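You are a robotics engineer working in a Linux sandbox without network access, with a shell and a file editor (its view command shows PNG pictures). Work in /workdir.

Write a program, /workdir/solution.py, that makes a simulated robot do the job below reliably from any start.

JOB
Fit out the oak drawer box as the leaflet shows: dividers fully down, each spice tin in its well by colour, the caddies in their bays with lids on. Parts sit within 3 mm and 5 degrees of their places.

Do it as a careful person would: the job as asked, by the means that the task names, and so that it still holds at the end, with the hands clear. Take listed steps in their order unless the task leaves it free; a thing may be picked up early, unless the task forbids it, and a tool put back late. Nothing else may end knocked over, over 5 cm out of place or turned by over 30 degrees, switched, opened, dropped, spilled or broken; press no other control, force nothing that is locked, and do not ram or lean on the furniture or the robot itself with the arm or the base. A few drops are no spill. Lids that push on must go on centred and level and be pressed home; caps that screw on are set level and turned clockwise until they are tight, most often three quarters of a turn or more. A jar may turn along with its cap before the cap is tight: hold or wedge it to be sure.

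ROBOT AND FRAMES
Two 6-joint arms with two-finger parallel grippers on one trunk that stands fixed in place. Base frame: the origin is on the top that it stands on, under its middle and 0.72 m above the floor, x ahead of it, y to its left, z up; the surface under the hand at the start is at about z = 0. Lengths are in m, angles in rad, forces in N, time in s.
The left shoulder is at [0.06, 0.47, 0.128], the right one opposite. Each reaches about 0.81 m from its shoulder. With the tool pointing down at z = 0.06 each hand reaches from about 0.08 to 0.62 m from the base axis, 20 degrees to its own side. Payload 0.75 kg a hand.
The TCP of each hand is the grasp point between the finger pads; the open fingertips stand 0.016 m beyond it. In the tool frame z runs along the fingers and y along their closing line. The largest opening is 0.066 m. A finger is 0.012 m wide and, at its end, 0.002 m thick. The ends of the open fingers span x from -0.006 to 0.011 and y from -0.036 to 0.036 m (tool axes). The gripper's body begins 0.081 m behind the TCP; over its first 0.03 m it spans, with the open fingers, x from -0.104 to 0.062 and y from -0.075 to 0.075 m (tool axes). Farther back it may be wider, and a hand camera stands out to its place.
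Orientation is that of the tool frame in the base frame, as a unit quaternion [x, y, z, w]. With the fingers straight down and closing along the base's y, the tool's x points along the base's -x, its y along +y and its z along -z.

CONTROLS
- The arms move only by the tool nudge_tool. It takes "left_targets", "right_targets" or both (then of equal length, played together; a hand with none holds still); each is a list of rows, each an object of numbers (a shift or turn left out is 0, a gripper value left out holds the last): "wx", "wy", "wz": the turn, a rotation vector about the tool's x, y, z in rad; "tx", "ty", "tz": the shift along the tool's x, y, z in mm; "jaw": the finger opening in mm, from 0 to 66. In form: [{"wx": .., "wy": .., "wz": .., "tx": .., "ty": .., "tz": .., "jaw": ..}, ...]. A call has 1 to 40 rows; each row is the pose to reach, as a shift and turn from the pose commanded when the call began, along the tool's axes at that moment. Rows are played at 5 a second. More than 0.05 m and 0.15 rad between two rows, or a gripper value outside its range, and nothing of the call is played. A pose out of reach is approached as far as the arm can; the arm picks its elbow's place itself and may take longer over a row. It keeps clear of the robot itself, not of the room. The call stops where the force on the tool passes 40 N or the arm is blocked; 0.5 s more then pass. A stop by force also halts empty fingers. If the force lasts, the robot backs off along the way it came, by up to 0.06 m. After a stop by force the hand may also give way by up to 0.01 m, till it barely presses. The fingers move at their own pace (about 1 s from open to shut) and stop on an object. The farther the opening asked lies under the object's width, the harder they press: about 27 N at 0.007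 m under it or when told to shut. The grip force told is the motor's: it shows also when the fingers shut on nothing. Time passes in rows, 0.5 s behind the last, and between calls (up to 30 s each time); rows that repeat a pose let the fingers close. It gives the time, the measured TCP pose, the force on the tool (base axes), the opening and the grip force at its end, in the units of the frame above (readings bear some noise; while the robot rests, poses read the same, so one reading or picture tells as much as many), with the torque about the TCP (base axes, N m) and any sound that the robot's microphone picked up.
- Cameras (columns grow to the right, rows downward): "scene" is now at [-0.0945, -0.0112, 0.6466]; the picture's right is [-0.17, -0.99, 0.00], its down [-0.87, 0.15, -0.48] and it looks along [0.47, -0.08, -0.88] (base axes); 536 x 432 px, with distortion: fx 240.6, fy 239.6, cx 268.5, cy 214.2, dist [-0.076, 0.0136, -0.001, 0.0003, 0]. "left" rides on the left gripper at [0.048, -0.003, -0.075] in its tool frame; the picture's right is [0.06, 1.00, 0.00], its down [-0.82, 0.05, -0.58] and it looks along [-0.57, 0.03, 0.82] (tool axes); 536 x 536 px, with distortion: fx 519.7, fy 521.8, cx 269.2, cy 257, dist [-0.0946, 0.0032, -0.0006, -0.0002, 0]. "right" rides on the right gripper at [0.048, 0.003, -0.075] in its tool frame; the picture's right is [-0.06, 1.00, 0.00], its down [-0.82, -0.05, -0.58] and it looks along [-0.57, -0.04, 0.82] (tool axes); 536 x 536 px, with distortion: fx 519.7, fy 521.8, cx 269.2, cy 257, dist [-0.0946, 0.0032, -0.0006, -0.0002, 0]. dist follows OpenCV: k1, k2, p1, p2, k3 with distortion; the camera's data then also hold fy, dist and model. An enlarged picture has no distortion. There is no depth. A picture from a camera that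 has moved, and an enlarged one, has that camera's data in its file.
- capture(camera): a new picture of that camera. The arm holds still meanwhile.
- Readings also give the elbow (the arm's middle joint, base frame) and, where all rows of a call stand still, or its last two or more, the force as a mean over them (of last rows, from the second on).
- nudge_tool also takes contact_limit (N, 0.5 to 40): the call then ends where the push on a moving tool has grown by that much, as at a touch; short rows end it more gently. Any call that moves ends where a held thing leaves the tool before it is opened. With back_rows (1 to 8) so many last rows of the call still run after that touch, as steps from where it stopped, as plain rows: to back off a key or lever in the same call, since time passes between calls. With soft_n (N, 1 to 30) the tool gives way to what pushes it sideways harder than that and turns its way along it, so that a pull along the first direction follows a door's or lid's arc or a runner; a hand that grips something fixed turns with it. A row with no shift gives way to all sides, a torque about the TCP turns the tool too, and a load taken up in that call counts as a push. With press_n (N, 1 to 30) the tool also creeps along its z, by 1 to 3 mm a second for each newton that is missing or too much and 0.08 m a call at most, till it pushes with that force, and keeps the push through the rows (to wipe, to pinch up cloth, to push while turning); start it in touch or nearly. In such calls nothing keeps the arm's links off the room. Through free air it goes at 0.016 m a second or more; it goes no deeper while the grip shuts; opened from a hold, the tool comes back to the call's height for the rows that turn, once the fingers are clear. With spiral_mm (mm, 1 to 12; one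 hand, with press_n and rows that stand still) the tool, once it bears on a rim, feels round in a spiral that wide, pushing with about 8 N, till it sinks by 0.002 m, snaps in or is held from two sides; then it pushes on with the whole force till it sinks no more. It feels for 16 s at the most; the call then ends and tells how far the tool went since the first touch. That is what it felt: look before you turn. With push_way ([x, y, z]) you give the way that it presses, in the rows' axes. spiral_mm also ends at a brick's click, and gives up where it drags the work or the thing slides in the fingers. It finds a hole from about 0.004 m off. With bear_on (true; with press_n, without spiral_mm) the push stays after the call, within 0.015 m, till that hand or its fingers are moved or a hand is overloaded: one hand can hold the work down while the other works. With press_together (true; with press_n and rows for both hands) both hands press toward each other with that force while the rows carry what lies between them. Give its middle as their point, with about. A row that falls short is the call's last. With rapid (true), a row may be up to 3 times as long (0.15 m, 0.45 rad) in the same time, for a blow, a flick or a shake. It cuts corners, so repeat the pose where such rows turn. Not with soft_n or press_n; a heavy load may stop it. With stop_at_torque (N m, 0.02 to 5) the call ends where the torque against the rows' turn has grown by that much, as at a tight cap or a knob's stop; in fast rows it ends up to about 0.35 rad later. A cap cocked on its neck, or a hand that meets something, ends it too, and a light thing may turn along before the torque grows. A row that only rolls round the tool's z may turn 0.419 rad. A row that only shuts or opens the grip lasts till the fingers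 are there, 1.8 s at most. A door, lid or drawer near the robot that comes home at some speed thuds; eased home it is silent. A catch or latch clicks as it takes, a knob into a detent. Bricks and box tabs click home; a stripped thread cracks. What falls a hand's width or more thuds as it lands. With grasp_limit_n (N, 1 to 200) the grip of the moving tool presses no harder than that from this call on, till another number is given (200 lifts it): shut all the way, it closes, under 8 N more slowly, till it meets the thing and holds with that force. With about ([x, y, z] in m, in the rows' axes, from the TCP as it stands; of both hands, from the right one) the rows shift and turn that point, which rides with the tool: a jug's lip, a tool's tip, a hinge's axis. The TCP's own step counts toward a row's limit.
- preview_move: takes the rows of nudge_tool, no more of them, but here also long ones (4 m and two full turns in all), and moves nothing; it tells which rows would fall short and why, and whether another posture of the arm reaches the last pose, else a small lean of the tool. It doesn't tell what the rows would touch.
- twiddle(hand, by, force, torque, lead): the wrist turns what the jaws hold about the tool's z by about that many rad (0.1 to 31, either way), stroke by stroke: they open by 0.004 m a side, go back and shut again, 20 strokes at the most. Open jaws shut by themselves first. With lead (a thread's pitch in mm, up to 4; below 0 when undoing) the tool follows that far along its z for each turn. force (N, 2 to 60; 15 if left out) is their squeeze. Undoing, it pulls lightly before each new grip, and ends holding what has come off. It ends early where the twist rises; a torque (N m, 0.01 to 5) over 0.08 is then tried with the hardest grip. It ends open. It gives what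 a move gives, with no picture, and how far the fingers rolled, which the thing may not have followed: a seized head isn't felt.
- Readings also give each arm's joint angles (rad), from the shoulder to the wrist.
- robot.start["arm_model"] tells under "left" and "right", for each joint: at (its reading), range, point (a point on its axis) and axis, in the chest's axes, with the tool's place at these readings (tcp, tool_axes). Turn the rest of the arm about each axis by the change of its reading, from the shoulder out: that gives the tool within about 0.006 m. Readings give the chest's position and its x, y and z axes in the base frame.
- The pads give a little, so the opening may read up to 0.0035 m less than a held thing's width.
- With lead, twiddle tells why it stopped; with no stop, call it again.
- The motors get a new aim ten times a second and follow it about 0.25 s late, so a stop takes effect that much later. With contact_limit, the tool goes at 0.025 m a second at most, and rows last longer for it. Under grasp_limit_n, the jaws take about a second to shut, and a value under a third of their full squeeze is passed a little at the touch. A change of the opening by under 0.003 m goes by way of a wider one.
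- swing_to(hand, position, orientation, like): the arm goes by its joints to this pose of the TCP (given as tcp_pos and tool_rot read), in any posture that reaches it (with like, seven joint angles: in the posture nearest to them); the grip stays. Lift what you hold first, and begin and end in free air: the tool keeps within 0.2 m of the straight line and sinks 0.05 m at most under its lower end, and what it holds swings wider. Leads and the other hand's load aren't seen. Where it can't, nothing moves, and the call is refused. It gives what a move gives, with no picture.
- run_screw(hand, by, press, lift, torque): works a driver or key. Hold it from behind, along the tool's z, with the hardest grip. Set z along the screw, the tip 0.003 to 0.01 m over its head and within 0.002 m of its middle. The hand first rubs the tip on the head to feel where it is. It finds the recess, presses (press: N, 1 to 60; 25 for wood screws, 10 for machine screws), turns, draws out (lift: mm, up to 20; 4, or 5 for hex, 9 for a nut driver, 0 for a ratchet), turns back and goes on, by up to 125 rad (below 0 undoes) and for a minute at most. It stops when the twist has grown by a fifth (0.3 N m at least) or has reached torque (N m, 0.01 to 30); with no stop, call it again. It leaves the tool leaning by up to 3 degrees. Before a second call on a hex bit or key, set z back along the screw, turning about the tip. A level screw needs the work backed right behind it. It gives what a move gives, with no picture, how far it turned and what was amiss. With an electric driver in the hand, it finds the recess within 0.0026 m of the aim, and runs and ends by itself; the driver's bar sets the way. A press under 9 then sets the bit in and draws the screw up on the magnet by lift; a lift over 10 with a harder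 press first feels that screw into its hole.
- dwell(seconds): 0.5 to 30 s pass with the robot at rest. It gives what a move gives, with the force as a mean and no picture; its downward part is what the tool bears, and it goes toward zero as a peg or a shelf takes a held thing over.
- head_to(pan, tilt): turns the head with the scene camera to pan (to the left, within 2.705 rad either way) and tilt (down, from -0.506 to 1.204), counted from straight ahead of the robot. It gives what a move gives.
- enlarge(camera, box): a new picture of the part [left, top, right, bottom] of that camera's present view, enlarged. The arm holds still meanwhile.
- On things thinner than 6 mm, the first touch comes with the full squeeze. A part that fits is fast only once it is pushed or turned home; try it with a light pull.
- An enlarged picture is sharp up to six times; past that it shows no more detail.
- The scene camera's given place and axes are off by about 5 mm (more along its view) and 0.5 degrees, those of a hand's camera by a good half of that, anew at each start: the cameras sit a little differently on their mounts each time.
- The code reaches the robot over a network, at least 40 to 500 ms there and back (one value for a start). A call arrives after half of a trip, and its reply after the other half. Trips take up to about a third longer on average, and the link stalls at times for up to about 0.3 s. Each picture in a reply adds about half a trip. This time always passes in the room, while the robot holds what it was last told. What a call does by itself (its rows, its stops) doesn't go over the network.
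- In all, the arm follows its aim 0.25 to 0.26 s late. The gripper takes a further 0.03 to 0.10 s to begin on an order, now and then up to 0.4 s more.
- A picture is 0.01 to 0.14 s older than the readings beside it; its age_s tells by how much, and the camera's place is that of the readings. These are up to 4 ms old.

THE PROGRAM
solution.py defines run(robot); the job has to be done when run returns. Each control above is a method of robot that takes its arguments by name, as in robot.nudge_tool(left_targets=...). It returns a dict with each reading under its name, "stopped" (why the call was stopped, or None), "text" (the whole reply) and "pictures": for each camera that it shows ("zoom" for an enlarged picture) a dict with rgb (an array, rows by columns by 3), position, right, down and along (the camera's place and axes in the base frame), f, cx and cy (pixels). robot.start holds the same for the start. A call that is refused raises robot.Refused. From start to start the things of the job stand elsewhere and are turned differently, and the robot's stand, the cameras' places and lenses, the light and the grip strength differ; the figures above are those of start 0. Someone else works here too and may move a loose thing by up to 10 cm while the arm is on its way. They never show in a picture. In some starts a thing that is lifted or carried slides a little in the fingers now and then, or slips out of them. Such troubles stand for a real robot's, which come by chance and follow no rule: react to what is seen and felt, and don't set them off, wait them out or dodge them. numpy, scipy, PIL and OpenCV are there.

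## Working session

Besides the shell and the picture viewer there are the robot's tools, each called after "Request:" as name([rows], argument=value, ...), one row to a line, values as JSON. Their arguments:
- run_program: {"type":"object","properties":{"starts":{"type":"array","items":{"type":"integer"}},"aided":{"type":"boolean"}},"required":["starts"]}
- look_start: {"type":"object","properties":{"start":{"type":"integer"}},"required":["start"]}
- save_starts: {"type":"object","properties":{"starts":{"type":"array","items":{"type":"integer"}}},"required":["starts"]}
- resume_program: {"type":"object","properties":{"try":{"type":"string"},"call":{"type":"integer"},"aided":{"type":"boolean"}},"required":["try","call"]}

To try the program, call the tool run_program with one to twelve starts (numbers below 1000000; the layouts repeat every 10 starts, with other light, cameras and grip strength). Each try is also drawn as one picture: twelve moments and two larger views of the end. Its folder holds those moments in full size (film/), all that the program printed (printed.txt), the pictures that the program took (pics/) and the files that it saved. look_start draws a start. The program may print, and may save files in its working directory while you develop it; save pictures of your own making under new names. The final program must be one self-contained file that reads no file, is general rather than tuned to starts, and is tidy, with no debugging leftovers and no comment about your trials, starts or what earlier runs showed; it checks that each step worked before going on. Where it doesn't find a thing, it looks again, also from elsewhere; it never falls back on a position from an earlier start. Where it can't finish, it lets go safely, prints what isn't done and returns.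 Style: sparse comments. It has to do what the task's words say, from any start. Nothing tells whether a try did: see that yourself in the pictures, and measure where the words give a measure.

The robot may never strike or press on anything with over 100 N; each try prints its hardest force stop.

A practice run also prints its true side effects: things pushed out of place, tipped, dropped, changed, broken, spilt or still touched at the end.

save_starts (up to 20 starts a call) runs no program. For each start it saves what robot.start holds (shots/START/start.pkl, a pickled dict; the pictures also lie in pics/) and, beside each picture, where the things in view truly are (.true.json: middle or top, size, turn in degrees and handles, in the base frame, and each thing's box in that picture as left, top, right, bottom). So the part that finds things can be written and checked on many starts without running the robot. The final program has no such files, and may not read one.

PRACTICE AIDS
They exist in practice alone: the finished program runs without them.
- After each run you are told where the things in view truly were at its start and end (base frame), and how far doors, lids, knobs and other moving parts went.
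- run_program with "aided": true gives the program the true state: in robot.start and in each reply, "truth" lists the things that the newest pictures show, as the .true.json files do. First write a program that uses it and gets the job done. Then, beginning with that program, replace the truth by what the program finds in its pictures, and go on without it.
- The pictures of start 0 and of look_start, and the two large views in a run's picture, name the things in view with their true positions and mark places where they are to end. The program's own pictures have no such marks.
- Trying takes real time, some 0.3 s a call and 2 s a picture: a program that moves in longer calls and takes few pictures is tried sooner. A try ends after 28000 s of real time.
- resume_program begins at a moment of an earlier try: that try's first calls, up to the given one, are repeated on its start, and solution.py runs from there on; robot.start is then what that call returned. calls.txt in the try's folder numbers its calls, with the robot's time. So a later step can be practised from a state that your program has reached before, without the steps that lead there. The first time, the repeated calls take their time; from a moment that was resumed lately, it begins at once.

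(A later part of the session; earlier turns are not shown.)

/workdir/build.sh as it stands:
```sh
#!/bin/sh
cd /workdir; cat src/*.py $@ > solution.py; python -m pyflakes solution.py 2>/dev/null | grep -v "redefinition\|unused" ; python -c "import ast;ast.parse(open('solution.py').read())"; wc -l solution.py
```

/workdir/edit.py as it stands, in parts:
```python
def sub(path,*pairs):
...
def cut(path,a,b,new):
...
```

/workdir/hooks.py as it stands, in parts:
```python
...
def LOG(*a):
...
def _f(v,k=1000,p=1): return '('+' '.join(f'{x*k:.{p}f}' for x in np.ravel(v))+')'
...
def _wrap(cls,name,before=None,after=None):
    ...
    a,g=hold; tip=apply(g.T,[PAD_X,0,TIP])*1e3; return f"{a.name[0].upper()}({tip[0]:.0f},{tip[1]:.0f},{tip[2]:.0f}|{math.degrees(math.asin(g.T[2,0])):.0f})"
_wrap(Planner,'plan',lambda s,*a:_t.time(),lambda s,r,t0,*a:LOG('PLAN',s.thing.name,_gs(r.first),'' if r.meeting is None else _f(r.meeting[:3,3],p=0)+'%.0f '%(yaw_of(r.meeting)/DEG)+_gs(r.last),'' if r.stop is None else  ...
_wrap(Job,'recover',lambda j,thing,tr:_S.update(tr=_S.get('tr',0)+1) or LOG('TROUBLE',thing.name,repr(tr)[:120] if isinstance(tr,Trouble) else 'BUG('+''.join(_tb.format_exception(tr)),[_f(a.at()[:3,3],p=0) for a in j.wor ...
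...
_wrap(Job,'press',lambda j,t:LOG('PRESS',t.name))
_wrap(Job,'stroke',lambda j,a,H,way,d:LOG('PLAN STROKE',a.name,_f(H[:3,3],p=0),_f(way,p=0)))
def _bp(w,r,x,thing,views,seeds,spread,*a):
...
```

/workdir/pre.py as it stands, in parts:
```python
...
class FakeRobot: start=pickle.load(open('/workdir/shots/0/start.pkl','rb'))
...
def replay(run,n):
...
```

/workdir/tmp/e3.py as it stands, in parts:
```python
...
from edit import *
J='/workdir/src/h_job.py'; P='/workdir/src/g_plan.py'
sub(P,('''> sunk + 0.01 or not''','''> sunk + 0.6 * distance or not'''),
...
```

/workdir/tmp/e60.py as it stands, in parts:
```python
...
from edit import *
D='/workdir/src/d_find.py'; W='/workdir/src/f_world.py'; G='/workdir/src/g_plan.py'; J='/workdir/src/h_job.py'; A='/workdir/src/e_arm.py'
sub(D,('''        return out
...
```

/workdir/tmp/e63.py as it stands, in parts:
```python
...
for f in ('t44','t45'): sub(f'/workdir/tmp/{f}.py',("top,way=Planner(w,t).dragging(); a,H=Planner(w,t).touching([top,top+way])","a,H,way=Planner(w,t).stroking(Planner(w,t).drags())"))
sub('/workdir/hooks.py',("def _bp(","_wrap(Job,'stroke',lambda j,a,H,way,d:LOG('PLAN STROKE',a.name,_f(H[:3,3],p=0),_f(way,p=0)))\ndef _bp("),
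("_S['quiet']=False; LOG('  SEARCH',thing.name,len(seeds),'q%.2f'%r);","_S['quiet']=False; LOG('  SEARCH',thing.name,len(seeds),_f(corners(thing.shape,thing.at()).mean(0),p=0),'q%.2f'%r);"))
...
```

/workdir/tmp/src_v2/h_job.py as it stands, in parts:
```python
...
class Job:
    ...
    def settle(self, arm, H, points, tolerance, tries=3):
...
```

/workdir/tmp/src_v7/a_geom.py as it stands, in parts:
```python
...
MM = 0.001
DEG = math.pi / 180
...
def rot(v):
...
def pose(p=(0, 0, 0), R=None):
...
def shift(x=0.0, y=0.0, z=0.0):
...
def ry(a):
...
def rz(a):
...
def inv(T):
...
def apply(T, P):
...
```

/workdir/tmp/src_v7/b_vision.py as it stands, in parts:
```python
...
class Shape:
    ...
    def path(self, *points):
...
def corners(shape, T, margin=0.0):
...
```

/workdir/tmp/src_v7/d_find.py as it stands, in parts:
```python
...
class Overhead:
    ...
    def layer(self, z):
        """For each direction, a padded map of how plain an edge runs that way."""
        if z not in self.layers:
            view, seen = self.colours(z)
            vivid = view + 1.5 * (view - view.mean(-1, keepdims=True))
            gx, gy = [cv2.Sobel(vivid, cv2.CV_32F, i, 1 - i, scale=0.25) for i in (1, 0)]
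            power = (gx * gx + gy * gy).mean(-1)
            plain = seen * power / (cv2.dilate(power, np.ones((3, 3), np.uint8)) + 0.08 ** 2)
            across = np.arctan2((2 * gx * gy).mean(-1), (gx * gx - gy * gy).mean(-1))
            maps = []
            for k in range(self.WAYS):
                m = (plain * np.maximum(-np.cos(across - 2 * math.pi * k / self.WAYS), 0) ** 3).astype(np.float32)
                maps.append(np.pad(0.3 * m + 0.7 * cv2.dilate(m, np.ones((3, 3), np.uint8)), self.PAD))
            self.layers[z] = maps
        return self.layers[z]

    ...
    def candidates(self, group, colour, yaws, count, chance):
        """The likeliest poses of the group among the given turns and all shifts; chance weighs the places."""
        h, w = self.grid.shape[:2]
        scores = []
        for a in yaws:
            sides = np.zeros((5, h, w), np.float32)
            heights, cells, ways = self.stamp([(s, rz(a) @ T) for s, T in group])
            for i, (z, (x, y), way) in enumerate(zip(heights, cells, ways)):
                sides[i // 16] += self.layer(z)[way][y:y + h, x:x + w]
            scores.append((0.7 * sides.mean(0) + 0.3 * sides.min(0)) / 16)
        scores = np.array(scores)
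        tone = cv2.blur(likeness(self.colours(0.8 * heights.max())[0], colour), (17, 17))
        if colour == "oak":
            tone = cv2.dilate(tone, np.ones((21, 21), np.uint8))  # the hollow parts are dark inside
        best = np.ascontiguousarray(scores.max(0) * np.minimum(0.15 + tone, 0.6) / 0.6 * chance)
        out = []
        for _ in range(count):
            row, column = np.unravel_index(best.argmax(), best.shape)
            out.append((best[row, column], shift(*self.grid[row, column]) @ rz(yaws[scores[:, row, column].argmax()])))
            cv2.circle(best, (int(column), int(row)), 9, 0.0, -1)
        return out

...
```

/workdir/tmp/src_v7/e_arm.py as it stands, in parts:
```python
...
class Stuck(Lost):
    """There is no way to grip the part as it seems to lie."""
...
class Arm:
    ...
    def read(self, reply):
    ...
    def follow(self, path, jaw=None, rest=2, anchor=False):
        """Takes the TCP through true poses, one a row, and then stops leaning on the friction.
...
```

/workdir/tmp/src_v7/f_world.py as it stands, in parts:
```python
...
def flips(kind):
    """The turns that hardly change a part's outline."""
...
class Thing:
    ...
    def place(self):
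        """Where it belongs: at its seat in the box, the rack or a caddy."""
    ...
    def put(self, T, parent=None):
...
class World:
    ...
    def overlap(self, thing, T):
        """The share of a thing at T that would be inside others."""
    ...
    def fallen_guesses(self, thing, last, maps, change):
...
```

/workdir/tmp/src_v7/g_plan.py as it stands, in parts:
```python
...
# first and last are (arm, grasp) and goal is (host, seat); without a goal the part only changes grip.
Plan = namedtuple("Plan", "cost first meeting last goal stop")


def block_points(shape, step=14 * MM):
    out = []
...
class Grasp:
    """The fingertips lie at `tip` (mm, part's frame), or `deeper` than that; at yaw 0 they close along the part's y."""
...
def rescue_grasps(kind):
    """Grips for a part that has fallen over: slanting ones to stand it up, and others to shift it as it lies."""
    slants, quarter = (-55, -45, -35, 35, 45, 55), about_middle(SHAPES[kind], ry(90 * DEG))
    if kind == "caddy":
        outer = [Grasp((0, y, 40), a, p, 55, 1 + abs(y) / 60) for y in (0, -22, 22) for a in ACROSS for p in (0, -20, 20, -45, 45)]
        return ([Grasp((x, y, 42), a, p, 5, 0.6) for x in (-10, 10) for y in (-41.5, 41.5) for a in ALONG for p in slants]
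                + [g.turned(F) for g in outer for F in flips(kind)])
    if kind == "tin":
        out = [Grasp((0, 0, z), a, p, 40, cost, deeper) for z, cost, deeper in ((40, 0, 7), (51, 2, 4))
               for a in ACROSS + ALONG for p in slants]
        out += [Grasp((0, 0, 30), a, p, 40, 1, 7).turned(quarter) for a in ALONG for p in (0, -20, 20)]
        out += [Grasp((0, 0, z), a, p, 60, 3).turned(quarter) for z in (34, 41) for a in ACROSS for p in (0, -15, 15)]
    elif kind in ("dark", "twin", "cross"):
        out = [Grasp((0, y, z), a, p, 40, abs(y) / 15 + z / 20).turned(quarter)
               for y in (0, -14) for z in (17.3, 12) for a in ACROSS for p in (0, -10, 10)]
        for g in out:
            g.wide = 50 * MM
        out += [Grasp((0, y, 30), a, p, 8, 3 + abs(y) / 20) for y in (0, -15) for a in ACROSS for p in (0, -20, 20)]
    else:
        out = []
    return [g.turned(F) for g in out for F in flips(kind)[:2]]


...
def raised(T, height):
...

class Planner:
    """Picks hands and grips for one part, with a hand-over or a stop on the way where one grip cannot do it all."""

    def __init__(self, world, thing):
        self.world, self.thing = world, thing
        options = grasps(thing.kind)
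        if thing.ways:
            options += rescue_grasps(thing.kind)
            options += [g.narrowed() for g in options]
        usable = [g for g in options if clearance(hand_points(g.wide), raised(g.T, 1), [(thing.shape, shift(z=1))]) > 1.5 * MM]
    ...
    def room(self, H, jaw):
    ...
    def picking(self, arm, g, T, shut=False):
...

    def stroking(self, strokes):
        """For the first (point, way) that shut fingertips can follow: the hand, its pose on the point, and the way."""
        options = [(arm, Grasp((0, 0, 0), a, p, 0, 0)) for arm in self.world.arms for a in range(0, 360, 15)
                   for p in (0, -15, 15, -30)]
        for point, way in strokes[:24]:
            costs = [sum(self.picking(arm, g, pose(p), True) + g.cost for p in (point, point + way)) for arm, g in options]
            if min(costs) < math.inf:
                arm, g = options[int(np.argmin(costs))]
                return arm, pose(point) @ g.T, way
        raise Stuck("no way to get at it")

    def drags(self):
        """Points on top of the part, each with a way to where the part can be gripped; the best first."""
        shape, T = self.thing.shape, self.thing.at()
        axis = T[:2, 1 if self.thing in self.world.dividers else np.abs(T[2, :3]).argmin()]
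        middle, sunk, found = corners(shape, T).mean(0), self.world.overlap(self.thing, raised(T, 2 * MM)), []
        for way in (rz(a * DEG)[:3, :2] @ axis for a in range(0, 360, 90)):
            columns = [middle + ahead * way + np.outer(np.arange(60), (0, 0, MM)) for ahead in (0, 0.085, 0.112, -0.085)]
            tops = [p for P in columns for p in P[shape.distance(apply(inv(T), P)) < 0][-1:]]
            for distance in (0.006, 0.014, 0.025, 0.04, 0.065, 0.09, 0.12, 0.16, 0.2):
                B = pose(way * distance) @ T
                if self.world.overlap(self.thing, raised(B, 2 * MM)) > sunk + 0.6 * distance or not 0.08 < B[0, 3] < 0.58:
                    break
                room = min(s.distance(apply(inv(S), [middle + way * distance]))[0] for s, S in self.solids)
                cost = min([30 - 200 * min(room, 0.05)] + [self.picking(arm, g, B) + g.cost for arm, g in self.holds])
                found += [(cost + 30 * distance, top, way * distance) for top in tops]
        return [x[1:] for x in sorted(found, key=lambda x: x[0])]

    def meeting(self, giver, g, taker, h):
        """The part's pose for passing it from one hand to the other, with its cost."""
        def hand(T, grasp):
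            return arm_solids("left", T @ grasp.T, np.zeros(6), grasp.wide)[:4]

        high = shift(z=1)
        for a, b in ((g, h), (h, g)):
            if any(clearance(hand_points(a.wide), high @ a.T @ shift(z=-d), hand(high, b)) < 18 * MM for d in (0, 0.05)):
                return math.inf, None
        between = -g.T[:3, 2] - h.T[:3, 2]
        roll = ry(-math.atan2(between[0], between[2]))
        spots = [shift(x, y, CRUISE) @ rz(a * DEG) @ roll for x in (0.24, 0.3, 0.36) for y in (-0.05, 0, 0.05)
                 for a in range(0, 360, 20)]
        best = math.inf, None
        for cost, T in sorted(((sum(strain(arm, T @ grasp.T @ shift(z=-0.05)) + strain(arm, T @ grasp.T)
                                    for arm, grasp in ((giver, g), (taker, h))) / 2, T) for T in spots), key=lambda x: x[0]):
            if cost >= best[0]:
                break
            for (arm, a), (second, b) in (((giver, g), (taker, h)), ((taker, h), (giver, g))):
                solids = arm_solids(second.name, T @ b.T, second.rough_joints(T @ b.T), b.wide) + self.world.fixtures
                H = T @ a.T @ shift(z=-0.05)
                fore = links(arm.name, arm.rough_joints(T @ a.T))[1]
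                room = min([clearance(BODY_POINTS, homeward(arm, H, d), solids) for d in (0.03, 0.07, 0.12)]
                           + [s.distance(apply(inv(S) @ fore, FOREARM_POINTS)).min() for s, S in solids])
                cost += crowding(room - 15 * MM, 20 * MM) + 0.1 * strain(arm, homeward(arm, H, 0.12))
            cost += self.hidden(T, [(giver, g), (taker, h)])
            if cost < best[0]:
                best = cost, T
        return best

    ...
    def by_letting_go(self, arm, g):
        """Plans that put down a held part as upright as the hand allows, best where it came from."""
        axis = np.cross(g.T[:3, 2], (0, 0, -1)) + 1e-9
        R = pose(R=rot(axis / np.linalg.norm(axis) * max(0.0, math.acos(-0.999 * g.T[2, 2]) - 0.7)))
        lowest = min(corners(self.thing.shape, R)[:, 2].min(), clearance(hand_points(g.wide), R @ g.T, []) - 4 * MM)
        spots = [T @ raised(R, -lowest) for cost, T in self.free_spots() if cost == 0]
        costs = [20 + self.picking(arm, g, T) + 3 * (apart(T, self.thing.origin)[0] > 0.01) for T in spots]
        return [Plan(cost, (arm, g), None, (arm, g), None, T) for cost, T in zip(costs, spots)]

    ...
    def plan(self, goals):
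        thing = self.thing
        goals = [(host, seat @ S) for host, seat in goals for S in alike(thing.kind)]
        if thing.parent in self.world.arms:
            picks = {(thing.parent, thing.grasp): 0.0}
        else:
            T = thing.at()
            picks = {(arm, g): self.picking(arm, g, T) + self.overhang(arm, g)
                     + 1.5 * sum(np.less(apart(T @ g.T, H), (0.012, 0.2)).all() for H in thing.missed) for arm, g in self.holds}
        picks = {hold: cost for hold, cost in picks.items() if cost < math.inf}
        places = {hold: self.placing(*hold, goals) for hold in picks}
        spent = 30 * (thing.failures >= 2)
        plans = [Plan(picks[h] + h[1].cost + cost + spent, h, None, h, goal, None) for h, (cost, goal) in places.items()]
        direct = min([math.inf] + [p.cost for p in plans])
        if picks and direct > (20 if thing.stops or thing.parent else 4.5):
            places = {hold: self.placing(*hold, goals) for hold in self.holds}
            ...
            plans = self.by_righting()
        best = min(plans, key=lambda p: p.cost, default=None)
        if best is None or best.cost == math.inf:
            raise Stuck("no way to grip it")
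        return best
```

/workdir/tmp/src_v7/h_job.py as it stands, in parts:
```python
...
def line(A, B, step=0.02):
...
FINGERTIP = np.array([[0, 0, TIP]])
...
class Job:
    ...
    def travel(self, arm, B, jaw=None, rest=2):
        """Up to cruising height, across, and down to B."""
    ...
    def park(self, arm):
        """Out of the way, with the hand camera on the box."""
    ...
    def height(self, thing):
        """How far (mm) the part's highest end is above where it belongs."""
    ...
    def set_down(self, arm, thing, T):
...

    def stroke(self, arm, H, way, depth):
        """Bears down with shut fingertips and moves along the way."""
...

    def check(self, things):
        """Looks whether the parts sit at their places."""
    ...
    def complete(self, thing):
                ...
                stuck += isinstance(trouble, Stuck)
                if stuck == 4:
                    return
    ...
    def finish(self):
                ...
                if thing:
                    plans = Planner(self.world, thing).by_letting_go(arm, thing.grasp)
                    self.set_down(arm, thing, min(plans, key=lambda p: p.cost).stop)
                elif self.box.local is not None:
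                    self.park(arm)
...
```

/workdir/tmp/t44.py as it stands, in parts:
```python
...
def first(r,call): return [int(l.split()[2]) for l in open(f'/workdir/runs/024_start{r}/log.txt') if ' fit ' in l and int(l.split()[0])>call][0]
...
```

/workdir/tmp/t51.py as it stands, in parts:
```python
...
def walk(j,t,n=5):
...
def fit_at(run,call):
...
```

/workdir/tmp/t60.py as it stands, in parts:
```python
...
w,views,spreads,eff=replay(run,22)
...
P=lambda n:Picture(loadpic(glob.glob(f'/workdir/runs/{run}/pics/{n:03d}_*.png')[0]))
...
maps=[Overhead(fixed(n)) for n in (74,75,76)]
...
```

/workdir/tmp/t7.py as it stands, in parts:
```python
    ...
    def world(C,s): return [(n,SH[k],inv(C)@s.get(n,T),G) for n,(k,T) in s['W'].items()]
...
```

View /workdir/tmp/a.png

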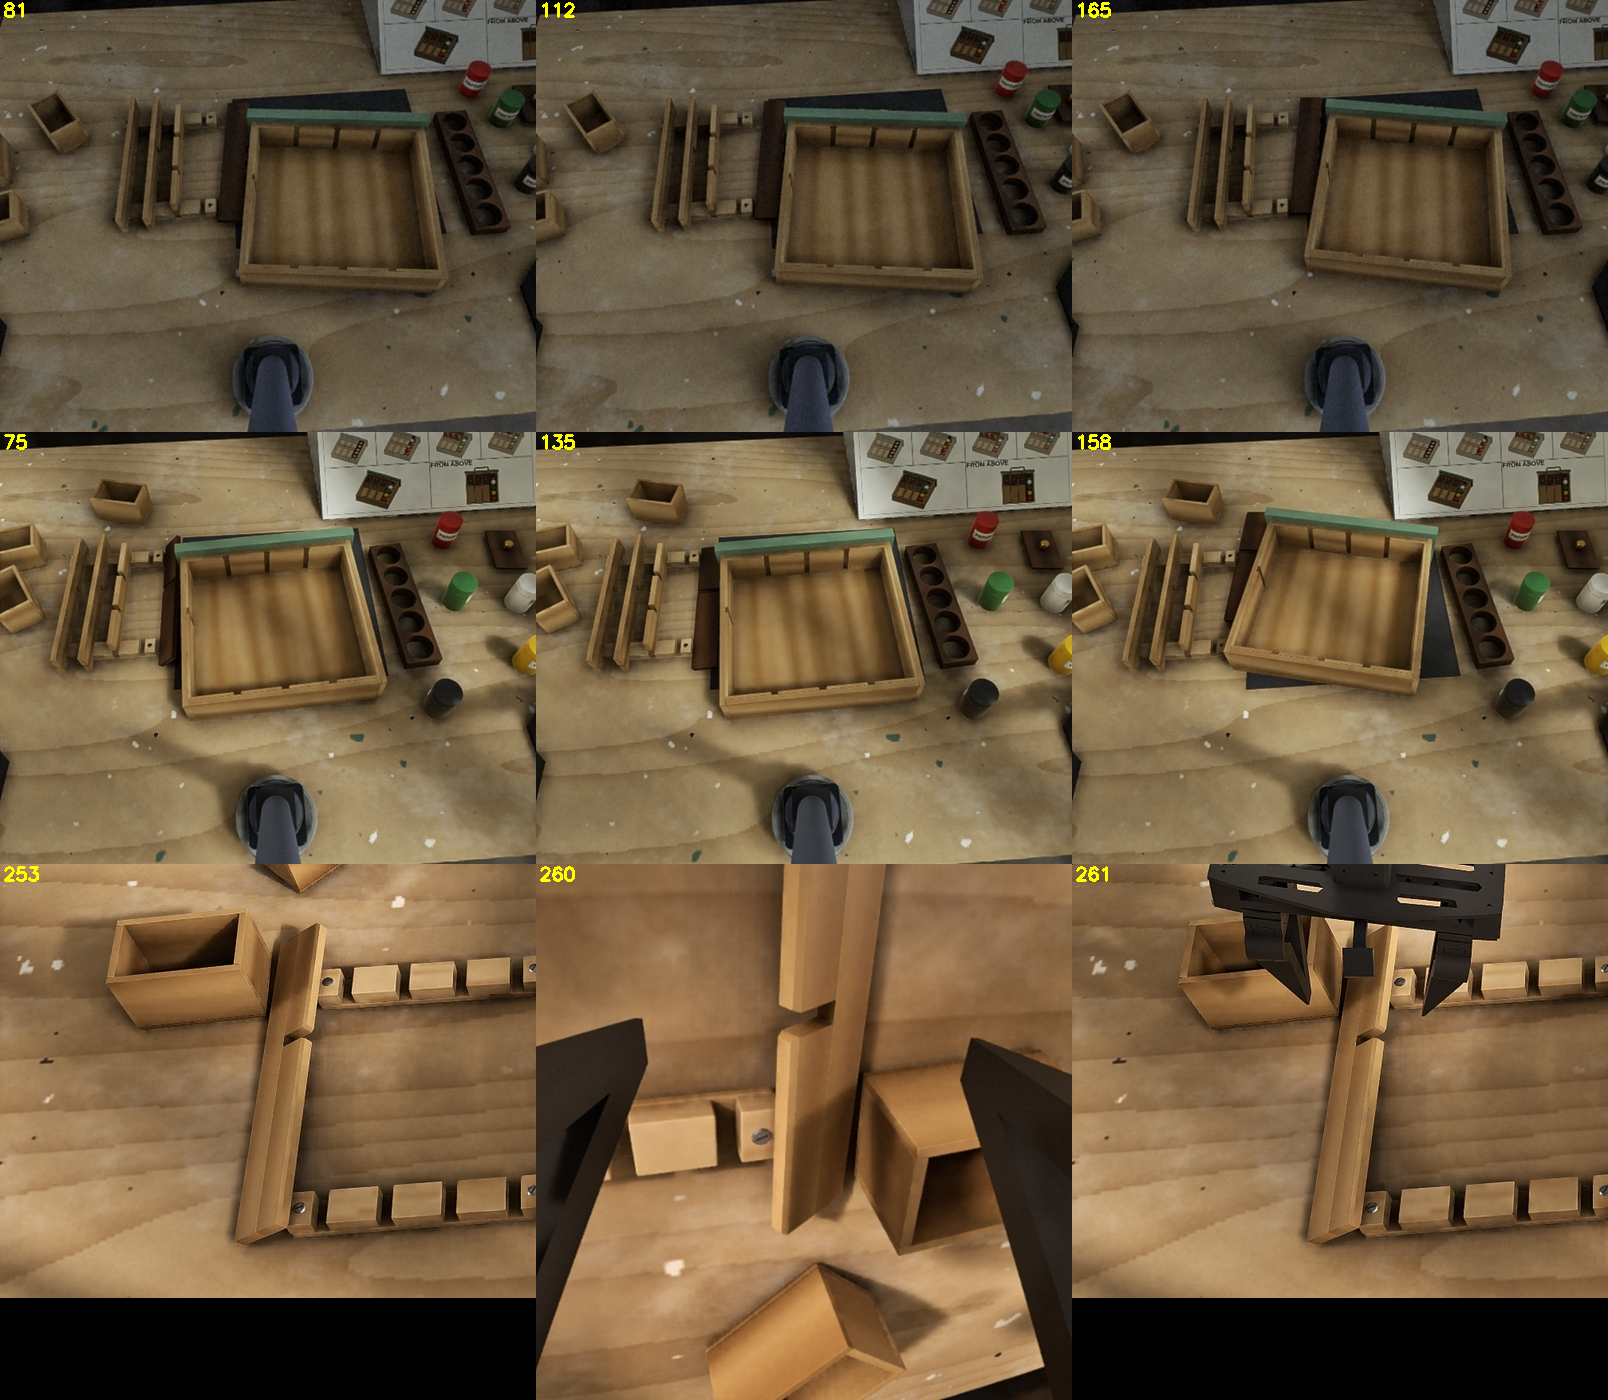

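```bash
cd /workdir; export OMP_NUM_THREADS=1; cat edit.py; cat tmp/t51.py; cat > tmp/e1.py <<'E'
import sys; sys.path.insert(0,'/workdir')
from edit import *
sub('src/d_find.py',
("""                maps.append(np.pad(0.3 * m + 0.7 * cv2.dilate(m, np.ones((3, 3), np.uint8)), self.PAD))
""","""                m = 0.3 * m + 0.7 * cv2.dilate(m, np.ones((3, 3), np.uint8))
                maps.append(np.pad(np.rint(255 * m).astype(np.uint8), self.PAD))
"""),
("a padded map of how plain an edge runs that way.","a padded map of how plain (0 to 255) an edge runs that way."),
("sides = np.zeros((5, h, w), np.float32)","sides = np.zeros((5, h, w), np.uint16)"),
("scores.append((0.7 * sides.mean(0) + 0.3 * sides.min(0)) / 16)","scores.append((0.7 * sides.mean(0) + 0.3 * sides.min(0)).astype(np.float32) / (16 * 255))"))
E
python tmp/e1.py; python tmp/t60.py
```

```text
def sub(path,*pairs):
    s=open(path).read()
    for a,b in pairs:
        assert s.count(a)==1,(path,s.count(a),a)
        s=s.replace(a,b)
    open(path,'w').write(s)
def cut(path,a,b,new):
    s=open(path).read(); assert s.count(a)==1,(path,s.count(a),a); i=s.index(a); j=s.index(b,i+len(a)) if b else len(s)
    open(path,'w').write(s[:i]+new+s[j:])
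src=open('/workdir/tmp/t45.py').read(); exec(src[:src.index('for s in range(20+')].replace('int(sys.argv[1])','0'))
def walk(j,t,n=5):
    w=j.world; line_=''; t0=time.time()
    for _ in range(n):
        try:
            P=Planner(w,t).plan(j.open_goals(t)); arm,g=P.first
            if t.parent is not arm:
                line_+=dry(j,arm,before_grip(t.at(),g,.075)); arm.q=arm.joints(t.at()@g.T); t.origin=t.at(); line_+=' '+gs(P.first)+('right' if not np.allclose(g.give,np.eye(4)) else ''); g=copy.copy(g); g.T=g.T@g.give; t.parent,t.local,t.grasp=arm,inv(g.T),g
            if P.meeting is not None:
                line_+=dry(j,arm,P.meeting@g.T); arm,g=P.last; line_+='>'+gs(P.last)+dry(j,arm,homeward(arm,P.meeting@g.T@shift(z=-.05),.12)); arm.q=arm.joints(P.meeting@g.T); t.parent,t.local,t.grasp=arm,inv(g.T),g
            line_+=f"/{P.cost:.0f}"
            if P.stop is not None: line_+=dry(j,arm,P.stop@g.T)+('U' if upright(P.stop) else 'S'); t.put(P.stop); t.stops+=1
            if P.goal is not None: line_+=dry(j,arm,raised(P.goal[0].at()@P.goal[1]@g.T,.07))+' OK'; break
        except Stuck as e:
            try: a,H,way=Planner(w,t).stroking(Planner(w,t).drags()); t.put(pose(way)@t.at()); line_+=' drag'+str(np.rint(way[:2]*1e3))
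            except Stuck as e: line_+=' FAIL '+str(e); break
        except Trouble as e: line_+=' FAIL '+str(e)[:12]; break
    return line_+f' {time.time()-t0:.0f}s'
def fit_at(run,call):
    import re
    return max(int(m.group(2)) for l in open(f'runs/{run}/log.txt') for m in [re.match(r' *(\d+) +fit (\d+)',l)] if m and int(m.group(1))<=call)
if __name__=='__main__':
  for r,call,name in [(96,72,'dark divider'),(96,91,'dark divider'),(98,78,'dark divider'),(98,102,'dark divider'),(93,281,'cross divider 2'),(93,326,'cross divider 2'),(94,164,'twin divider'),(94,196,'twin divider'),(97,71,'dark divider')][int(sys.argv[1])::2]:
    run_=f'025_start{r}'; w,_,_,_=replay(run_,fit_at(run_,call)); j=Job(FakeRobot()); j.world=w; j.box=w.box; t=w.N[name]; t.ways=[[F,0] for F in flips(t.kind)]
    for a in w.arms: a.squeeze=25; a.side_limit=.72; a.command=a.at()
    print(r,call,np.round(t.at()[2,:3],2),walk(j,t),flush=True)
[0.36 0.19 0.01]
9 6.522776126861572 415.248 [array([0.36, 0.17, 0.04]), array([0.36, 0.19, 0.02])]
9 6.526041269302368 420.968 [array([0.36, 0.17, 0.04]), array([0.36, 0.19, 0.02])]
9 6.546995639801025 420.968 [array([0.36, 0.17, 0.04]), array([0.37, 0.19, 0.02])]
9 6.347492933273315 422.704 [array([0.36, 0.17, 0.04]), array([0.37, 0.19, 0.02])]
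```

```bash
cd /workdir; export OMP_NUM_THREADS=1; cat > tmp/t61.py <<'E'
import resource
def M(s): print(s,resource.getrusage(0).ru_maxrss//1000)
src=open('/workdir/tmp/t60.py').read(); exec(src[:src.index('for dx')]); M('loaded')
import tracemalloc; tracemalloc.start()
last=shift(0,0,0.125)@T
old=World.guesses
def g(self,maps,*a,**k):
    tracemalloc.reset_peak(); r=old(self,maps,*a,**k); print([x//10**6 for x in tracemalloc.get_traced_memory()],[len(m.layers) for m in maps],[m.grid.shape for m in maps]); return r
World.guesses=g
w.fallen_guesses(d,last,maps,ch); M('end')
E
python tmp/t61.py; cat src/c_parts.py
```

```text
[0.36 0.19 0.01]
loaded 173
[44, 147] [2, 2, 2] [(596, 420, 2), (411, 420, 2), (434, 420, 2)]
[79, 181] [4, 4, 4] [(596, 420, 2), (411, 420, 2), (434, 420, 2)]
[113, 216] [6, 6, 6] [(596, 420, 2), (411, 420, 2), (434, 420, 2)]
[113, 237] [6, 6, 6] [(596, 420, 2), (411, 420, 2), (434, 420, 2)]
[113, 237] [6, 6, 6] [(596, 420, 2), (411, 420, 2), (434, 420, 2)]
[113, 237] [6, 6, 6] [(596, 420, 2), (411, 420, 2), (434, 420, 2)]
end 416


# ---------------------------------------------------------------- the kit (origin under the middle, long axis y)

GROOVES, SLOT_Y, FLOOR, RIM, WELL_PITCH = (-66.5, 0.0, 66.5), 23.5, 8, 62, 46


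def box_shape():
    """The green front is at +y."""
    s = Shape().block((-141, 141), (-130, 130), (0, FLOOR)).block((-148, 148), (130, 148), (0, 74), True)
    s.block((-141, -133), (-130, 130), (0, RIM)).block((129, 141), (-130, 130), (0, RIM))
    s.block((-141, 141), (-130, -122), (0, RIM)).block((-141, 141), (122, 130), (0, RIM))
    s.path((-141, 130, 0), (-141, -130, 0), (141, -130, 0), (141, 130, 0))
    s.frame((-141, 141), (-130, 130), RIM).posts((-141, 141), (-130, 130), (0, RIM))
    s.posts((-129, 129), (-118, 118), (FLOOR, RIM))
    for z in (FLOOR, RIM):
        s.path((129, -118, z), (129, 118, z))

    def grooved_wall(at, half, grooves):
        cuts = [-half, *grooves, half]
        for a, b in zip(cuts, cuts[1:]):
            i, j = a in grooves, b in grooves
            s.block(*zip(at(a + 4.3 * i, 0, 0), at(b - 4.3 * j, 5, RIM)))
            s.path(at(a + 5.6 * i, 0, RIM), at(b - 5.6 * j, 0, RIM))
            s.path(at(a + 4.3 * i, 0, FLOOR), at(b - 4.3 * j, 0, FLOOR))
        for g in grooves:
            s.path(at(g - 5.6, 0, RIM), at(g - 5.6, 4, RIM), at(g + 5.6, 4, RIM), at(g + 5.6, 0, RIM))
            for side in (-4.3, 4.3):
                for depth in (0, 4):
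                    s.path(at(g + side, depth, FLOOR), at(g + side, depth, RIM - 4))

    grooved_wall(lambda a, depth, z: (a, 118 + depth, z), 129, GROOVES)
    grooved_wall(lambda a, depth, z: (a, -118 - depth, z), 129, GROOVES)
    grooved_wall(lambda a, depth, z: (-129 - depth, a, z), 118, (SLOT_Y,))
    return s


def dark_shape():
    a, b = SLOT_Y - 4.4, SLOT_Y + 4.4
    s = Shape().block((-1, 4), (-121.5, 121.5), (0, 40))
    s.block((-4, 4), (-121.5, a), (0, 40)).block((-4, 4), (b, 121.5), (0, 40))
    outline = [(-4, -121.5), (-4, a), (-1, a), (-1, b), (-4, b), (-4, 121.5), (4, 121.5), (4, -121.5), (-4, -121.5)]
    for z in (0, 40):
        s.path(*[(x, y, z) for x, y in outline])
    return s.posts((-4, 4), (-121.5, 121.5), (0, 40)).posts((-4,), (a, b), (0, 40))


def board(s, outline):
    for x in (-4, 4):
        s.path(*[(x, y, z) for y, z in outline + outline[:1]])
    for y, z in outline:
        if z in (0, 40):
            s.path((-4, y, z), (4, y, z))
    return s


def twin_shape():
    s = Shape().block((-4, 4), (-99.25, 98.25), (0, 19.5))
    for y in ((-99.25, -37.65), (-28.85, 28.85), (37.65, 98.25)):
        s.block((-4, 4), y, (0, 40))
    notch = [(-5.5, 40), (-4.4, 37), (-4.4, 19.5), (4.4, 19.5), (4.4, 37), (5.5, 40)]
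    slots = [(c + y, z) for c in (-33.25, 33.25) for y, z in notch]
    return board(s, [(-99.25, 0), (-99.25, 40)] + slots + [(98.25, 40), (98.25, 0)])


def cross_shape():
    a, b = SLOT_Y - 4.4, SLOT_Y + 4.4
    s = Shape().block((-4, 4), (-121.5, 121.5), (20.5, 40))
    s.block((-4, 4), (-121.5, a), (0, 40)).block((-4, 4), (b, 121.5), (0, 40))
    return board(s, [(-121.5, 0), (-121.5, 40), (121.5, 40), (121.5, 0), (b, 0), (b, 20.5), (a, 20.5), (a, 0)])


def rack_shape():
    s = Shape().block((-28, 28), (-117, 117), (0, 22), True)
    for y in np.arange(-2, 3) * WELL_PITCH:
        s.hole(y, 20.7).ring(20.7, 22, y).ring(20.7, 0, y)
    return s


def caddy_shape():
    s = Shape().block((-28, 28), (-44, 44), (0, 5))
    for k in (-1, 1):
        s.block((23 * k, 28 * k), (-44, 44), (0, 54)).block((-28, 28), (39 * k, 44 * k), (0, 54))
    s.frame((-28, 28), (-44, 44), 0).frame((-28, 28), (-44, 44), 54).posts((-28, 28), (-44, 44), (0, 54))
    return s.frame((-23, 23), (-39, 39), 54)


def lid_shape():
    s = Shape().block((-28, 28), (-44, 44), (6, 10.4), True).block((-22, 22), (-38, 38), (0, 6))
    return s.rod(7, (10.4, 25)).ring(6.5, 25.7)


SHAPES = {
    "box": box_shape(), "dark": dark_shape(), "twin": twin_shape(), "cross": cross_shape(), "rack": rack_shape(),
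    "tin": Shape().rod(20, (0, 60)).ring(20, 0).ring(20, 60), "caddy": caddy_shape(), "lid": lid_shape(),
    "stand": Shape().block((-80, 80), (-99, -79), (0, 18), True).block((-80, 80), (79, 99), (0, 18), True),
}
CLOSE_UP = {**SHAPES, "tin": Shape().ring(20, 47.3)}  # the seam of a tin's cap tells its top
HANDLE = Shape().block((-55, 55), (148, 182), (0, 50))
STAND_SLOTS = {"dark divider": 60, "twin divider": 20, "cross divider 1": -20, "cross divider 2": -60}
TIN_COLOURS = ("black", "white", "green", "yellow", "red")

# Places in the box's frame, as the leaflet shows them.
BAYS = [shift(x * MM, 72.75 * MM, FLOOR * MM) for x in (-99.75, -33.25, 33.25)]
PLACES = {
    "dark": [shift(GROOVES[2] * MM, 0, FLOOR * MM)],
    "twin": [shift(-33.25 * MM, SLOT_Y * MM, FLOOR * MM) @ rz(-math.pi / 2)],
    "cross": [shift(x * MM, 0, FLOOR * MM) for x in GROOVES[:2]],
    "rack": [shift(99.75 * MM, 0, FLOOR * MM)],
    "tin": [shift(99.75 * MM, k * WELL_PITCH * MM, FLOOR * MM) for k in (2, 1, 0, -1, -2)],
    "caddy": BAYS,
}

# Log red/green, blue/green and brightness against the worktop: mean and spread.
COLOURS = {
    "oak": ((0.07, -0.12, -0.25), (0.10, 0.14, 0.60)), "brown": ((0.10, 0.04, -0.95), (0.09, 0.12, 0.40)),
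    "black": ((-0.11, 0.20, -0.95), (0.09, 0.14, 0.40)), "white": ((-0.13, 0.19, 0.30), (0.09, 0.12, 0.35)),
    "green": ((-0.52, -0.18, -0.55), (0.20, 0.20, 0.50)), "yellow": ((0.07, -0.82, -0.12), (0.15, 0.28, 0.50)),
    "red": ((0.68, 0.14, -0.60), (0.28, 0.20, 0.50)),
}


# ---------------------------------------------------------------- the robot's solids

TIP = 16.2 * MM


def finger_shape(k):
    tip = [(-1.5, 0, 16.2), (8.5, 0, 16.2), (8.5, 1.5 * k, 16.2), (-1.5, 1.5 * k, 16.2)]
    waist = [(-20, 5.1 * k, -35), (18.3, 5.1 * k, -35), (18.3, 25.3 * k, -35), (-20, 25.3 * k, -35)]
    root = [(x, y * k, z) for x, z in ((-24, -48), (30, -46), (-18, -75), (18, -75)) for y in (7, 27)]
    s = Shape().wedge(tip + waist).wedge(waist + root).path(*tip[:2])
    for a, b in zip(tip, waist):
        s.path(a, b)
    return s


FINGERS = {k: finger_shape(k) for k in (-1, 1)}
PALM = (Shape().block((-20, 20), (-75, 75), (-98, -74)).block((-30, 30), (-40, 40), (-100, -81))
        .block((-36, 20), (-22, 22), (-140, -95)).block((-22, 22), (-25, 25), (-218, -140))
        .block((-111, -63), (-21, 21), (-134, -95)).block((-70, -30), (-10, 10), (-138, -112)))
LENS = Shape().block((42, 63), (-11, 11), (-92, -72)).block((20, 50), (-4, 4), (-92, -82))
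FOREARM = Shape().block((-20, 20), (-25, 25), (-25, 315)).block((-22, 38), (-27, 27), (120, 235))
UPPER_ARM = Shape().block((-45, 22), (-40, 40), (-30, 325))
ARM_BASE = Shape().rod(105, (0, 12)).rod(72, (0, 85)).rod(58, (0, 150))
KEEP_OUT = Shape().rod(113, (0, 86))  # the arm does not go this near its own base
POLE = Shape().rod(48, (0, 25)).rod(24, (0, 600))
HAND_CAMERA = {"left": pose(np.array([47.39, -2.86, -74.13]) * MM, rot([-0.4901, -0.4620, 1.4592])),
               "right": pose(np.array([47.65, 2.98, -74.99]) * MM, rot([-0.4687, -0.4981, 1.5744]))}
```

```bash
cd /workdir; export OMP_NUM_THREADS=1; cat > tmp/e1.py <<'E'
import sys; sys.path.insert(0,'/workdir')
from edit import *
sub('src/d_find.py',
("""        scores = []
        for a in yaws:""","""        best, best_yaw = np.zeros((2, h, w))
        for a in yaws:"""),
("""            scores.append((0.7 * sides.mean(0) + 0.3 * sides.min(0)).astype(np.float32) / (16 * 255))
        scores = np.array(scores)
""","""            score = (0.14 * sides.sum(0, dtype=np.uint16) + 0.3 * sides.min(0)) / (16 * 255)
            best_yaw[score > best] = a
            best = np.maximum(best, score)
"""),
("np.ascontiguousarray(scores.max(0) * np.minimum","np.ascontiguousarray(best * np.minimum"),
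("rz(yaws[scores[:, row, column].argmax()])","rz(best_yaw[row, column])"))
E
python tmp/e1.py; python tmp/t60.py | tail -1
cat > tmp/t62.py <<'E'
__name__='x'; exec(open('/workdir/tmp/t51.py').read())
def setup(run_,call,name):
    w,_,_,_=replay(run_,fit_at(run_,call)); j=Job(FakeRobot()); j.world=w; j.box=w.box; t=w.N[name]; t.ways=[[F,0] for F in flips(t.kind)]
    for a in w.arms: a.squeeze=25; a.side_limit=.72; a.command=a.at()
    return j,w,t
def at(p,r): return pose(np.array(p)*MM,rot(np.array(r)*DEG))
if len(sys.argv)>1 and sys.argv[1]=='a':
  for run_,call,T in [('028_start91',80,at((365.2,21.3,4.0),(-72.5,-67.1,-72.5))),('028_start112',122,at((348.1,165.2,4.0),(69.7,69.0,-69.8)))]:
    j,w,t=setup(run_,call,'dark divider'); t.put(T); P=Planner(w,t)
    print('sunk',w.overlap(t,raised(T,.002)))
    for k in(1,-1):
      for d in (0.006, 0.014, 0.025, 0.04, 0.065, 0.09, 0.12, 0.16, 0.2,.24):
        B=pose(T[:3,1]*d*k)@T
        print(np.round(B[:2,3]*1e3),'ov %.3f'%w.overlap(t,raised(B,.002)),'cost %.1f'%min(P.picking(a,g,B)+g.cost for a,g in P.holds))
E
python tmp/t62.py a
```

```text
9 6.07345986366272 325.916 [array([0.36, 0.17, 0.04]), array([0.37, 0.19, 0.02])]
sunk 0.0
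[371.  21.] ov 0.000 cost inf
[379.  20.] ov 0.000 cost inf
[390.  19.] ov 0.000 cost inf
[405.  18.] ov 0.000 cost inf
[430.  16.] ov 0.000 cost inf
[455.  14.] ov 0.000 cost inf
[485.  12.] ov 0.000 cost inf
[525.   9.] ov 0.000 cost inf
[565.   6.] ov 0.000 cost inf
[604.   3.] ov 0.000 cost inf
[359.  22.] ov 0.000 cost inf
[351.  22.] ov 0.000 cost inf
[340.  23.] ov 0.000 cost inf
[325.  24.] ov 0.000 cost inf
[300.  26.] ov 0.000 cost inf
[275.  28.] ov 0.000 cost inf
[246.  31.] ov 0.000 cost inf
[206.  34.] ov 0.000 cost inf
[166.  37.] ov 0.000 cost inf
[126.  40.] ov 0.000 cost 4.2
sunk 0.0
[354. 165.] ov 0.000 cost inf
[362. 165.] ov 0.000 cost inf
[373. 165.] ov 0.000 cost inf
[388. 165.] ov 0.000 cost inf
[413. 164.] ov 0.000 cost inf
[438. 164.] ov 0.000 cost inf
[468. 164.] ov 0.000 cost 2.3
[508. 163.] ov 0.000 cost 2.6
[548. 163.] ov 0.000 cost inf
[588. 163.] ov 0.000 cost inf
[342. 165.] ov 0.000 cost inf
[334. 165.] ov 0.000 cost inf
[323. 165.] ov 0.000 cost inf
[308. 166.] ov 0.000 cost inf
[283. 166.] ov 0.000 cost inf
[258. 166.] ov 0.000 cost inf
[228. 167.] ov 0.000 cost inf
[188. 167.] ov 0.000 cost inf
[148. 167.] ov 0.000 cost inf
[108. 168.] ov 0.000 cost 2.2
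```

```bash
cd /workdir; export OMP_NUM_THREADS=1; cat > tmp/e1.py <<'E'
import sys; sys.path.insert(0,'/workdir')
from edit import *
sub('src/g_plan.py',
("""            costs = [sum(self.picking(arm, g, pose(p), True) + g.cost for p in (point, point + way)) for arm, g in options]
            if min(costs) < math.inf:
                arm, g = options[int(np.argmin(costs))]
                return arm, pose(point) @ g.T, way
""","""            costs = [sum(self.picking(arm, g, pose(p), True) + g.cost for p in (point, point + way)) for arm, g in options]
            for cost, (arm, g) in sorted(zip(costs, options), key=lambda x: x[0]):
                if cost < math.inf and all(self.room(pose(p) @ g.T, 0.0) > MM for p in np.linspace(point, point + way, 30)[1:-1]):
                    return arm, pose(point) @ g.T, way
"""),
("0.12, 0.16, 0.2):","0.12, 0.16, 0.2, 0.24):"),
("for y in (0, -14) for z in (17.3, 12)","for y in (0, -14, -42, 42) for z in (17.3, 12)"),
)
E
python tmp/e1.py
cat >> tmp/t62.py <<'E'
if len(sys.argv)>1 and sys.argv[1]=='b':
  for run_,call,T in [('028_start91',80,at((365.2,21.3,4.0),(-72.5,-67.1,-72.5))),('028_start112',122,at((348.1,165.2,4.0),(69.7,69.0,-69.8))),('028_start112',76,at((353.6,160.6,1.3),(33.1,33.2,-85.2)))]:
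    j,w,t=setup(run_,call,'dark divider'); t.put(T); print(walk(j,t))
if len(sys.argv)>1 and sys.argv[1] in 'bc':
    j,w,t=setup('028_start98',229,'cross divider 2'); o=t.origin; print(np.round(t.at(),2)); print(walk(j,t,1)); t.origin=o
    P=Planner(w,t); ps=P.by_letting_go(t.parent,t.grasp); print(len(ps),min(p.cost for p in ps),np.round(ps[0].stop,2),np.round(ps[0].stop@t.grasp.T,2),t.grasp.T)
    print(walk(j,t))
E
python tmp/t62.py b
```

```text
 drag[120.  -9.] L(-3,-14,20|0)>R(0,46,15|10)/6 OK 20s
 drag[120.  -1.] L(3,0,20|-0)>R(0,46,15|30)/6 OK 22s
 drag[-200.   -1.] L(0,-46,15|-10)>R(-8,0,20|0)/16>L(0,-46,15|30)/6 OK 55s
[[-0.    1.   -0.    0.37]
 [ 0.53  0.    0.85  0.24]
 [ 0.85  0.   -0.53  0.02]
 [ 0.    0.    0.    1.  ]]
 L(-4,0,14|0)right/1 1s
46 inf [[-0.16  0.19  0.97  0.14]
 [ 0.97 -0.16  0.19 -0.  ]
 [ 0.19  0.97 -0.16  0.12]
 [ 0.    0.    0.    1.  ]] [[-0.19 -0.16  0.97  0.14]
 [ 0.16  0.97  0.19  0.  ]
 [-0.97  0.19 -0.16  0.13]
 [ 0.    0.    0.    1.  ]] [[ 0.  1. -0.  0.]
 [-1.  0.  0.  0.]
 [ 0.  0.  1.  0.]
 [ 0.  0.  0.  1.]]
 drag[6. 0.] L(0,0,10|20)>R(-8,42,20|0)/17>L(0,-46,15|30)/6 OK 8s
```

```bash
cd /workdir; export OMP_NUM_THREADS=1; cat > tmp/e1.py <<'E'
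import sys; sys.path.insert(0,'/workdir')
from edit import *
cut('src/g_plan.py',"    def stroking(self, strokes):","    def meeting(",'''    def stroking(self, strokes):
        """For the first stroke that shut fingertips can follow: the hand, its pose on the point, and the stroke."""
        options = [(arm, Grasp((0, 0, 0), a, p, 0, 0)) for arm in self.world.arms for a in range(0, 360, 15)
                   for p in (0, -15, 15, -30)]
        for stroke in strokes[:40]:
            path = [pose(p) for p in np.linspace(stroke.point, stroke.point + stroke.way, 30)]
            costs = [sum(self.picking(arm, g, T, True) + g.cost for T in (path[0], path[-1])) for arm, g in options]
            for cost, (arm, g) in sorted(zip(costs, options), key=lambda x: x[0]):
                if cost < math.inf and all(self.room(T @ g.T, 0.0) > MM for T in path[1:-1]):
                    return arm, path[0] @ g.T, stroke
        raise Stuck("no way to get at it")

    def drags(self):
        """Strokes on the part's top or against its end that take it to where it can be gripped; the best first."""
        shape, T = self.thing.shape, self.thing.at()
        axis = T[:2, 1 if self.thing in self.world.dividers else np.abs(T[2, :3]).argmin()]
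        middle, sunk, found = corners(shape, T).mean(0), self.world.overlap(self.thing, raised(T, 2 * MM)), []

        def surface(start, way):
            P = start + np.outer(np.arange(130) * MM, way)
            return P[shape.distance(apply(inv(T), P)) < 0][-1:]

        for way in (rz(a * DEG)[:3, :2] @ axis for a in range(0, 360, 90)):
            tops = [p for ahead in (0, 0.085, 0.112, -0.085) for p in surface(middle + ahead * way, (0, 0, 1))]
            for distance in (0.006, 0.014, 0.025, 0.04, 0.065, 0.09, 0.12, 0.16, 0.2, 0.24):
                B = pose(way * distance) @ T
                if self.world.overlap(self.thing, raised(B, 2 * MM)) > sunk + 0.6 * distance or not 0.08 < B[0, 3] < 0.58:
                    break
                room = min(s.distance(apply(inv(S), [middle + way * distance]))[0] for s, S in self.solids)
                cost = min([30 - 200 * min(room, 0.05)] + [self.picking(arm, g, B) + g.cost for arm, g in self.holds])
                found += [(cost + 30 * distance, Stroke(p, way * distance, 7 * MM)) for p in tops]
                found += [(cost + 30 * distance - 3, Stroke(p - 0.012 * way, way * (distance + 8 * MM), 0.0))
                          for p in surface(middle, -way)]
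        return [stroke for _, stroke in sorted(found, key=lambda x: x[0])]

''')
sub('src/g_plan.py',
('''Plan = namedtuple("Plan", "cost first meeting last goal stop")
''','''Plan = namedtuple("Plan", "cost first meeting last goal stop")
# Shut fingertips aim that deep below the point and then move along the way.
Stroke = namedtuple("Stroke", "point way depth")
'''),
("""        axis = np.cross(g.T[:3, 2], (0, 0, -1)) + 1e-9
        R = pose(R=rot(axis / np.linalg.norm(axis) * max(0.0, math.acos(-0.999 * g.T[2, 2]) - 0.7)))
""","""        R = ry(135 * DEG * (g.T[2, 2] > 0.7))
        axis = np.cross((R @ g.T)[:3, 2], (0, 0, -1)) + 1e-9
        R = pose(R=rot(axis / np.linalg.norm(axis) * max(0.0, math.acos(-0.999 * (R @ g.T)[2, 2]) - 0.7))) @ R
"""))
cut('src/h_job.py',"    def stroke(self, arm, H, way, depth):","    def check(",'''    def stroke(self, thing, strokes):
        """Makes the first of the strokes that is possible, and gives its way."""
        arm, H, (_, way, depth) = Planner(self.world, thing).stroking(strokes)
        above, down = raised(H, 0.02), raised(H, -depth)
        self.travel(arm, above, 0.0)
        arm.settle(above, FINGERTIP, 1.5 * MM)
        arm.follow(line(above, down, 0.003) + line(down, pose(way) @ down, 0.003))
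        self.park(arm)
        return way

    def press(self, thing):
        """Pushes down the higher end of a divider."""
        T = thing.at()
        end = apply(T, (0, 0.08 * np.clip(T[2, 1] / 0.01, -1, 1), 0.04))
        self.stroke(thing, [Stroke(end, np.zeros(3), (8 + 0.7 * min(self.height(thing), 12)) * MM)])

    def drag(self, thing):
        """Slides a fallen part out of a tight place."""
        thing.put(pose(self.stroke(thing, Planner(self.world, thing).drags())) @ thing.at(), thing.parent)

''')
sub('src/h_job.py',("if stuck == 4:","if stuck == 6:"),
("""                    plans = Planner(self.world, thing).by_letting_go(arm, thing.grasp)
                    self.set_down(arm, thing, min(plans, key=lambda p: p.cost).stop)
""","""                    self.set_down(arm, thing, cheapest(Planner(self.world, thing).by_letting_go(arm, thing.grasp)).stop)
"""))
sub('src/g_plan.py',("""        best = min(plans, key=lambda p: p.cost, default=None)
        if best is None or best.cost == math.inf:
            raise Stuck("no way to grip it")
        return best""","        return cheapest(plans)"),
('''class Planner:
''','''def cheapest(plans):
    best = min(plans, key=lambda p: p.cost, default=None)
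    if best is None or best.cost == math.inf:
        raise Stuck("no way to grip it")
    return best


class Planner:
'''))
sub('hooks.py',("""_wrap(Job,'stroke',lambda j,a,H,way,d:LOG('PLAN STROKE',a.name,_f(H[:3,3],p=0),_f(way,p=0)))""","""_wrap(Planner,'stroking',None,lambda p,r,*a:LOG('PLAN STROKE',r[0].name,_f(r[2].point,p=0),_f(r[2].way,p=0),r[2].depth))"""))
sub('tmp/t51.py',("a,H,way=Planner","a,H,(pt,way,dep)=Planner"),("' drag'+","(' drag' if dep else ' push')+"))
E
python tmp/e1.py; python tmp/t62.py b | grep -v "^ \[\|^\[\["; ./p2.sh tmp/t51.py
```

```text
 push[128. -10.] push[22. -2.] L(-3,-42,20|0)>R(0,0,15|20)/7 OK 24s
 push[128.  -1.] L(3,0,20|-0)>R(0,46,15|30)/6 OK 21s
 push[-208.   -1.] L(0,-64,15|-0)>R(-8,0,20|0)/16>L(0,-46,15|30)/6 OK 54s
 L(-4,0,14|0)right/1 1s
46 23.025869576578767 [[-0.77 -0.    0.64  0.14]
/23S L(0,-15,10|0)>R(-8,42,20|0)/17>L(0,-46,15|30)/6 OK 5s
93 281 [ 0.46 -0.    0.89]  push[-168.    1.] R(0,46,15|-10)/2 OK 44s
93 326 [ 0.99 -0.    0.12]  drag[ 0. 25.] L(-3,-14,20|0)>R(0,46,15|-0)/6 OK 24s
94 164 [-0.65 -0.    0.76]  R(3,-42,20|-0)>L(0,56,15|20)/16>R(0,-12,15|30)/5 OK 7s
94 196 [-0.53 -0.    0.85]  L(4,-0,26|-0)right/2/23U R(0,12,15|-30)/2 OK 3s
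96 72 [ 0. -0.  1.]  L(-4,-0,26|-0)right/2/23U L(0,46,15|20)>R(0,-46,15|20)/5 OK 7s
96 91 [-0.9   0.    0.43]  L(4,-0,26|-0)right/2/23U L(0,46,15|20)>R(0,-46,15|20)/5 OK 7s
97 71 [ 1.   -0.    0.03]  push[127.  19.] L(-8,0,20|0)>R(0,46,15|30)/4 OK 26s
98 78 [0.73 0.08 0.67]  push[-167.   14.] L(-3,42,20|0)>R(0,-28,15|20)/5 OK 31s
98 102 [1.   0.07 0.03]  push[-206.   21.] L(-3,0,20|0)>R(0,-46,15|10)/4 OK 20s
```

```bash
cd /workdir; cat wedge.py until.py; cat >> inject.py <<'E'
def CHOOSE(w,rng): return [w.dividers[0],w.dividers[1+rng.integers(3)]]+[w.rack]*int(rng.random()<.4)
E
./build.sh hooks.py inject.py
```

```text
_stages=stages
def stages(thing):
    r=_stages(thing)
    if thing.name=='cross divider 1' and not _S.get('wedge'):
        _S['wedge']=1; k=1 if thing.grasp.T[1,3]>-5*MM else -1
        r[1]=Stage(19.5,[(0,0,30,-4.5*k),(0,0,20,-4.5*k)],True)
    return r
def CHOOSE(w,rng): return [w.dividers[0],w.dividers[rng.integers(1,4)]]+[w.rack]*int(rng.random()<.5)
_wrap(Job,'complete',lambda j,t:(_ for _ in ()).throw(_Cap('enough')) if t.name=='black tin' else None)
2587 solution.py
```

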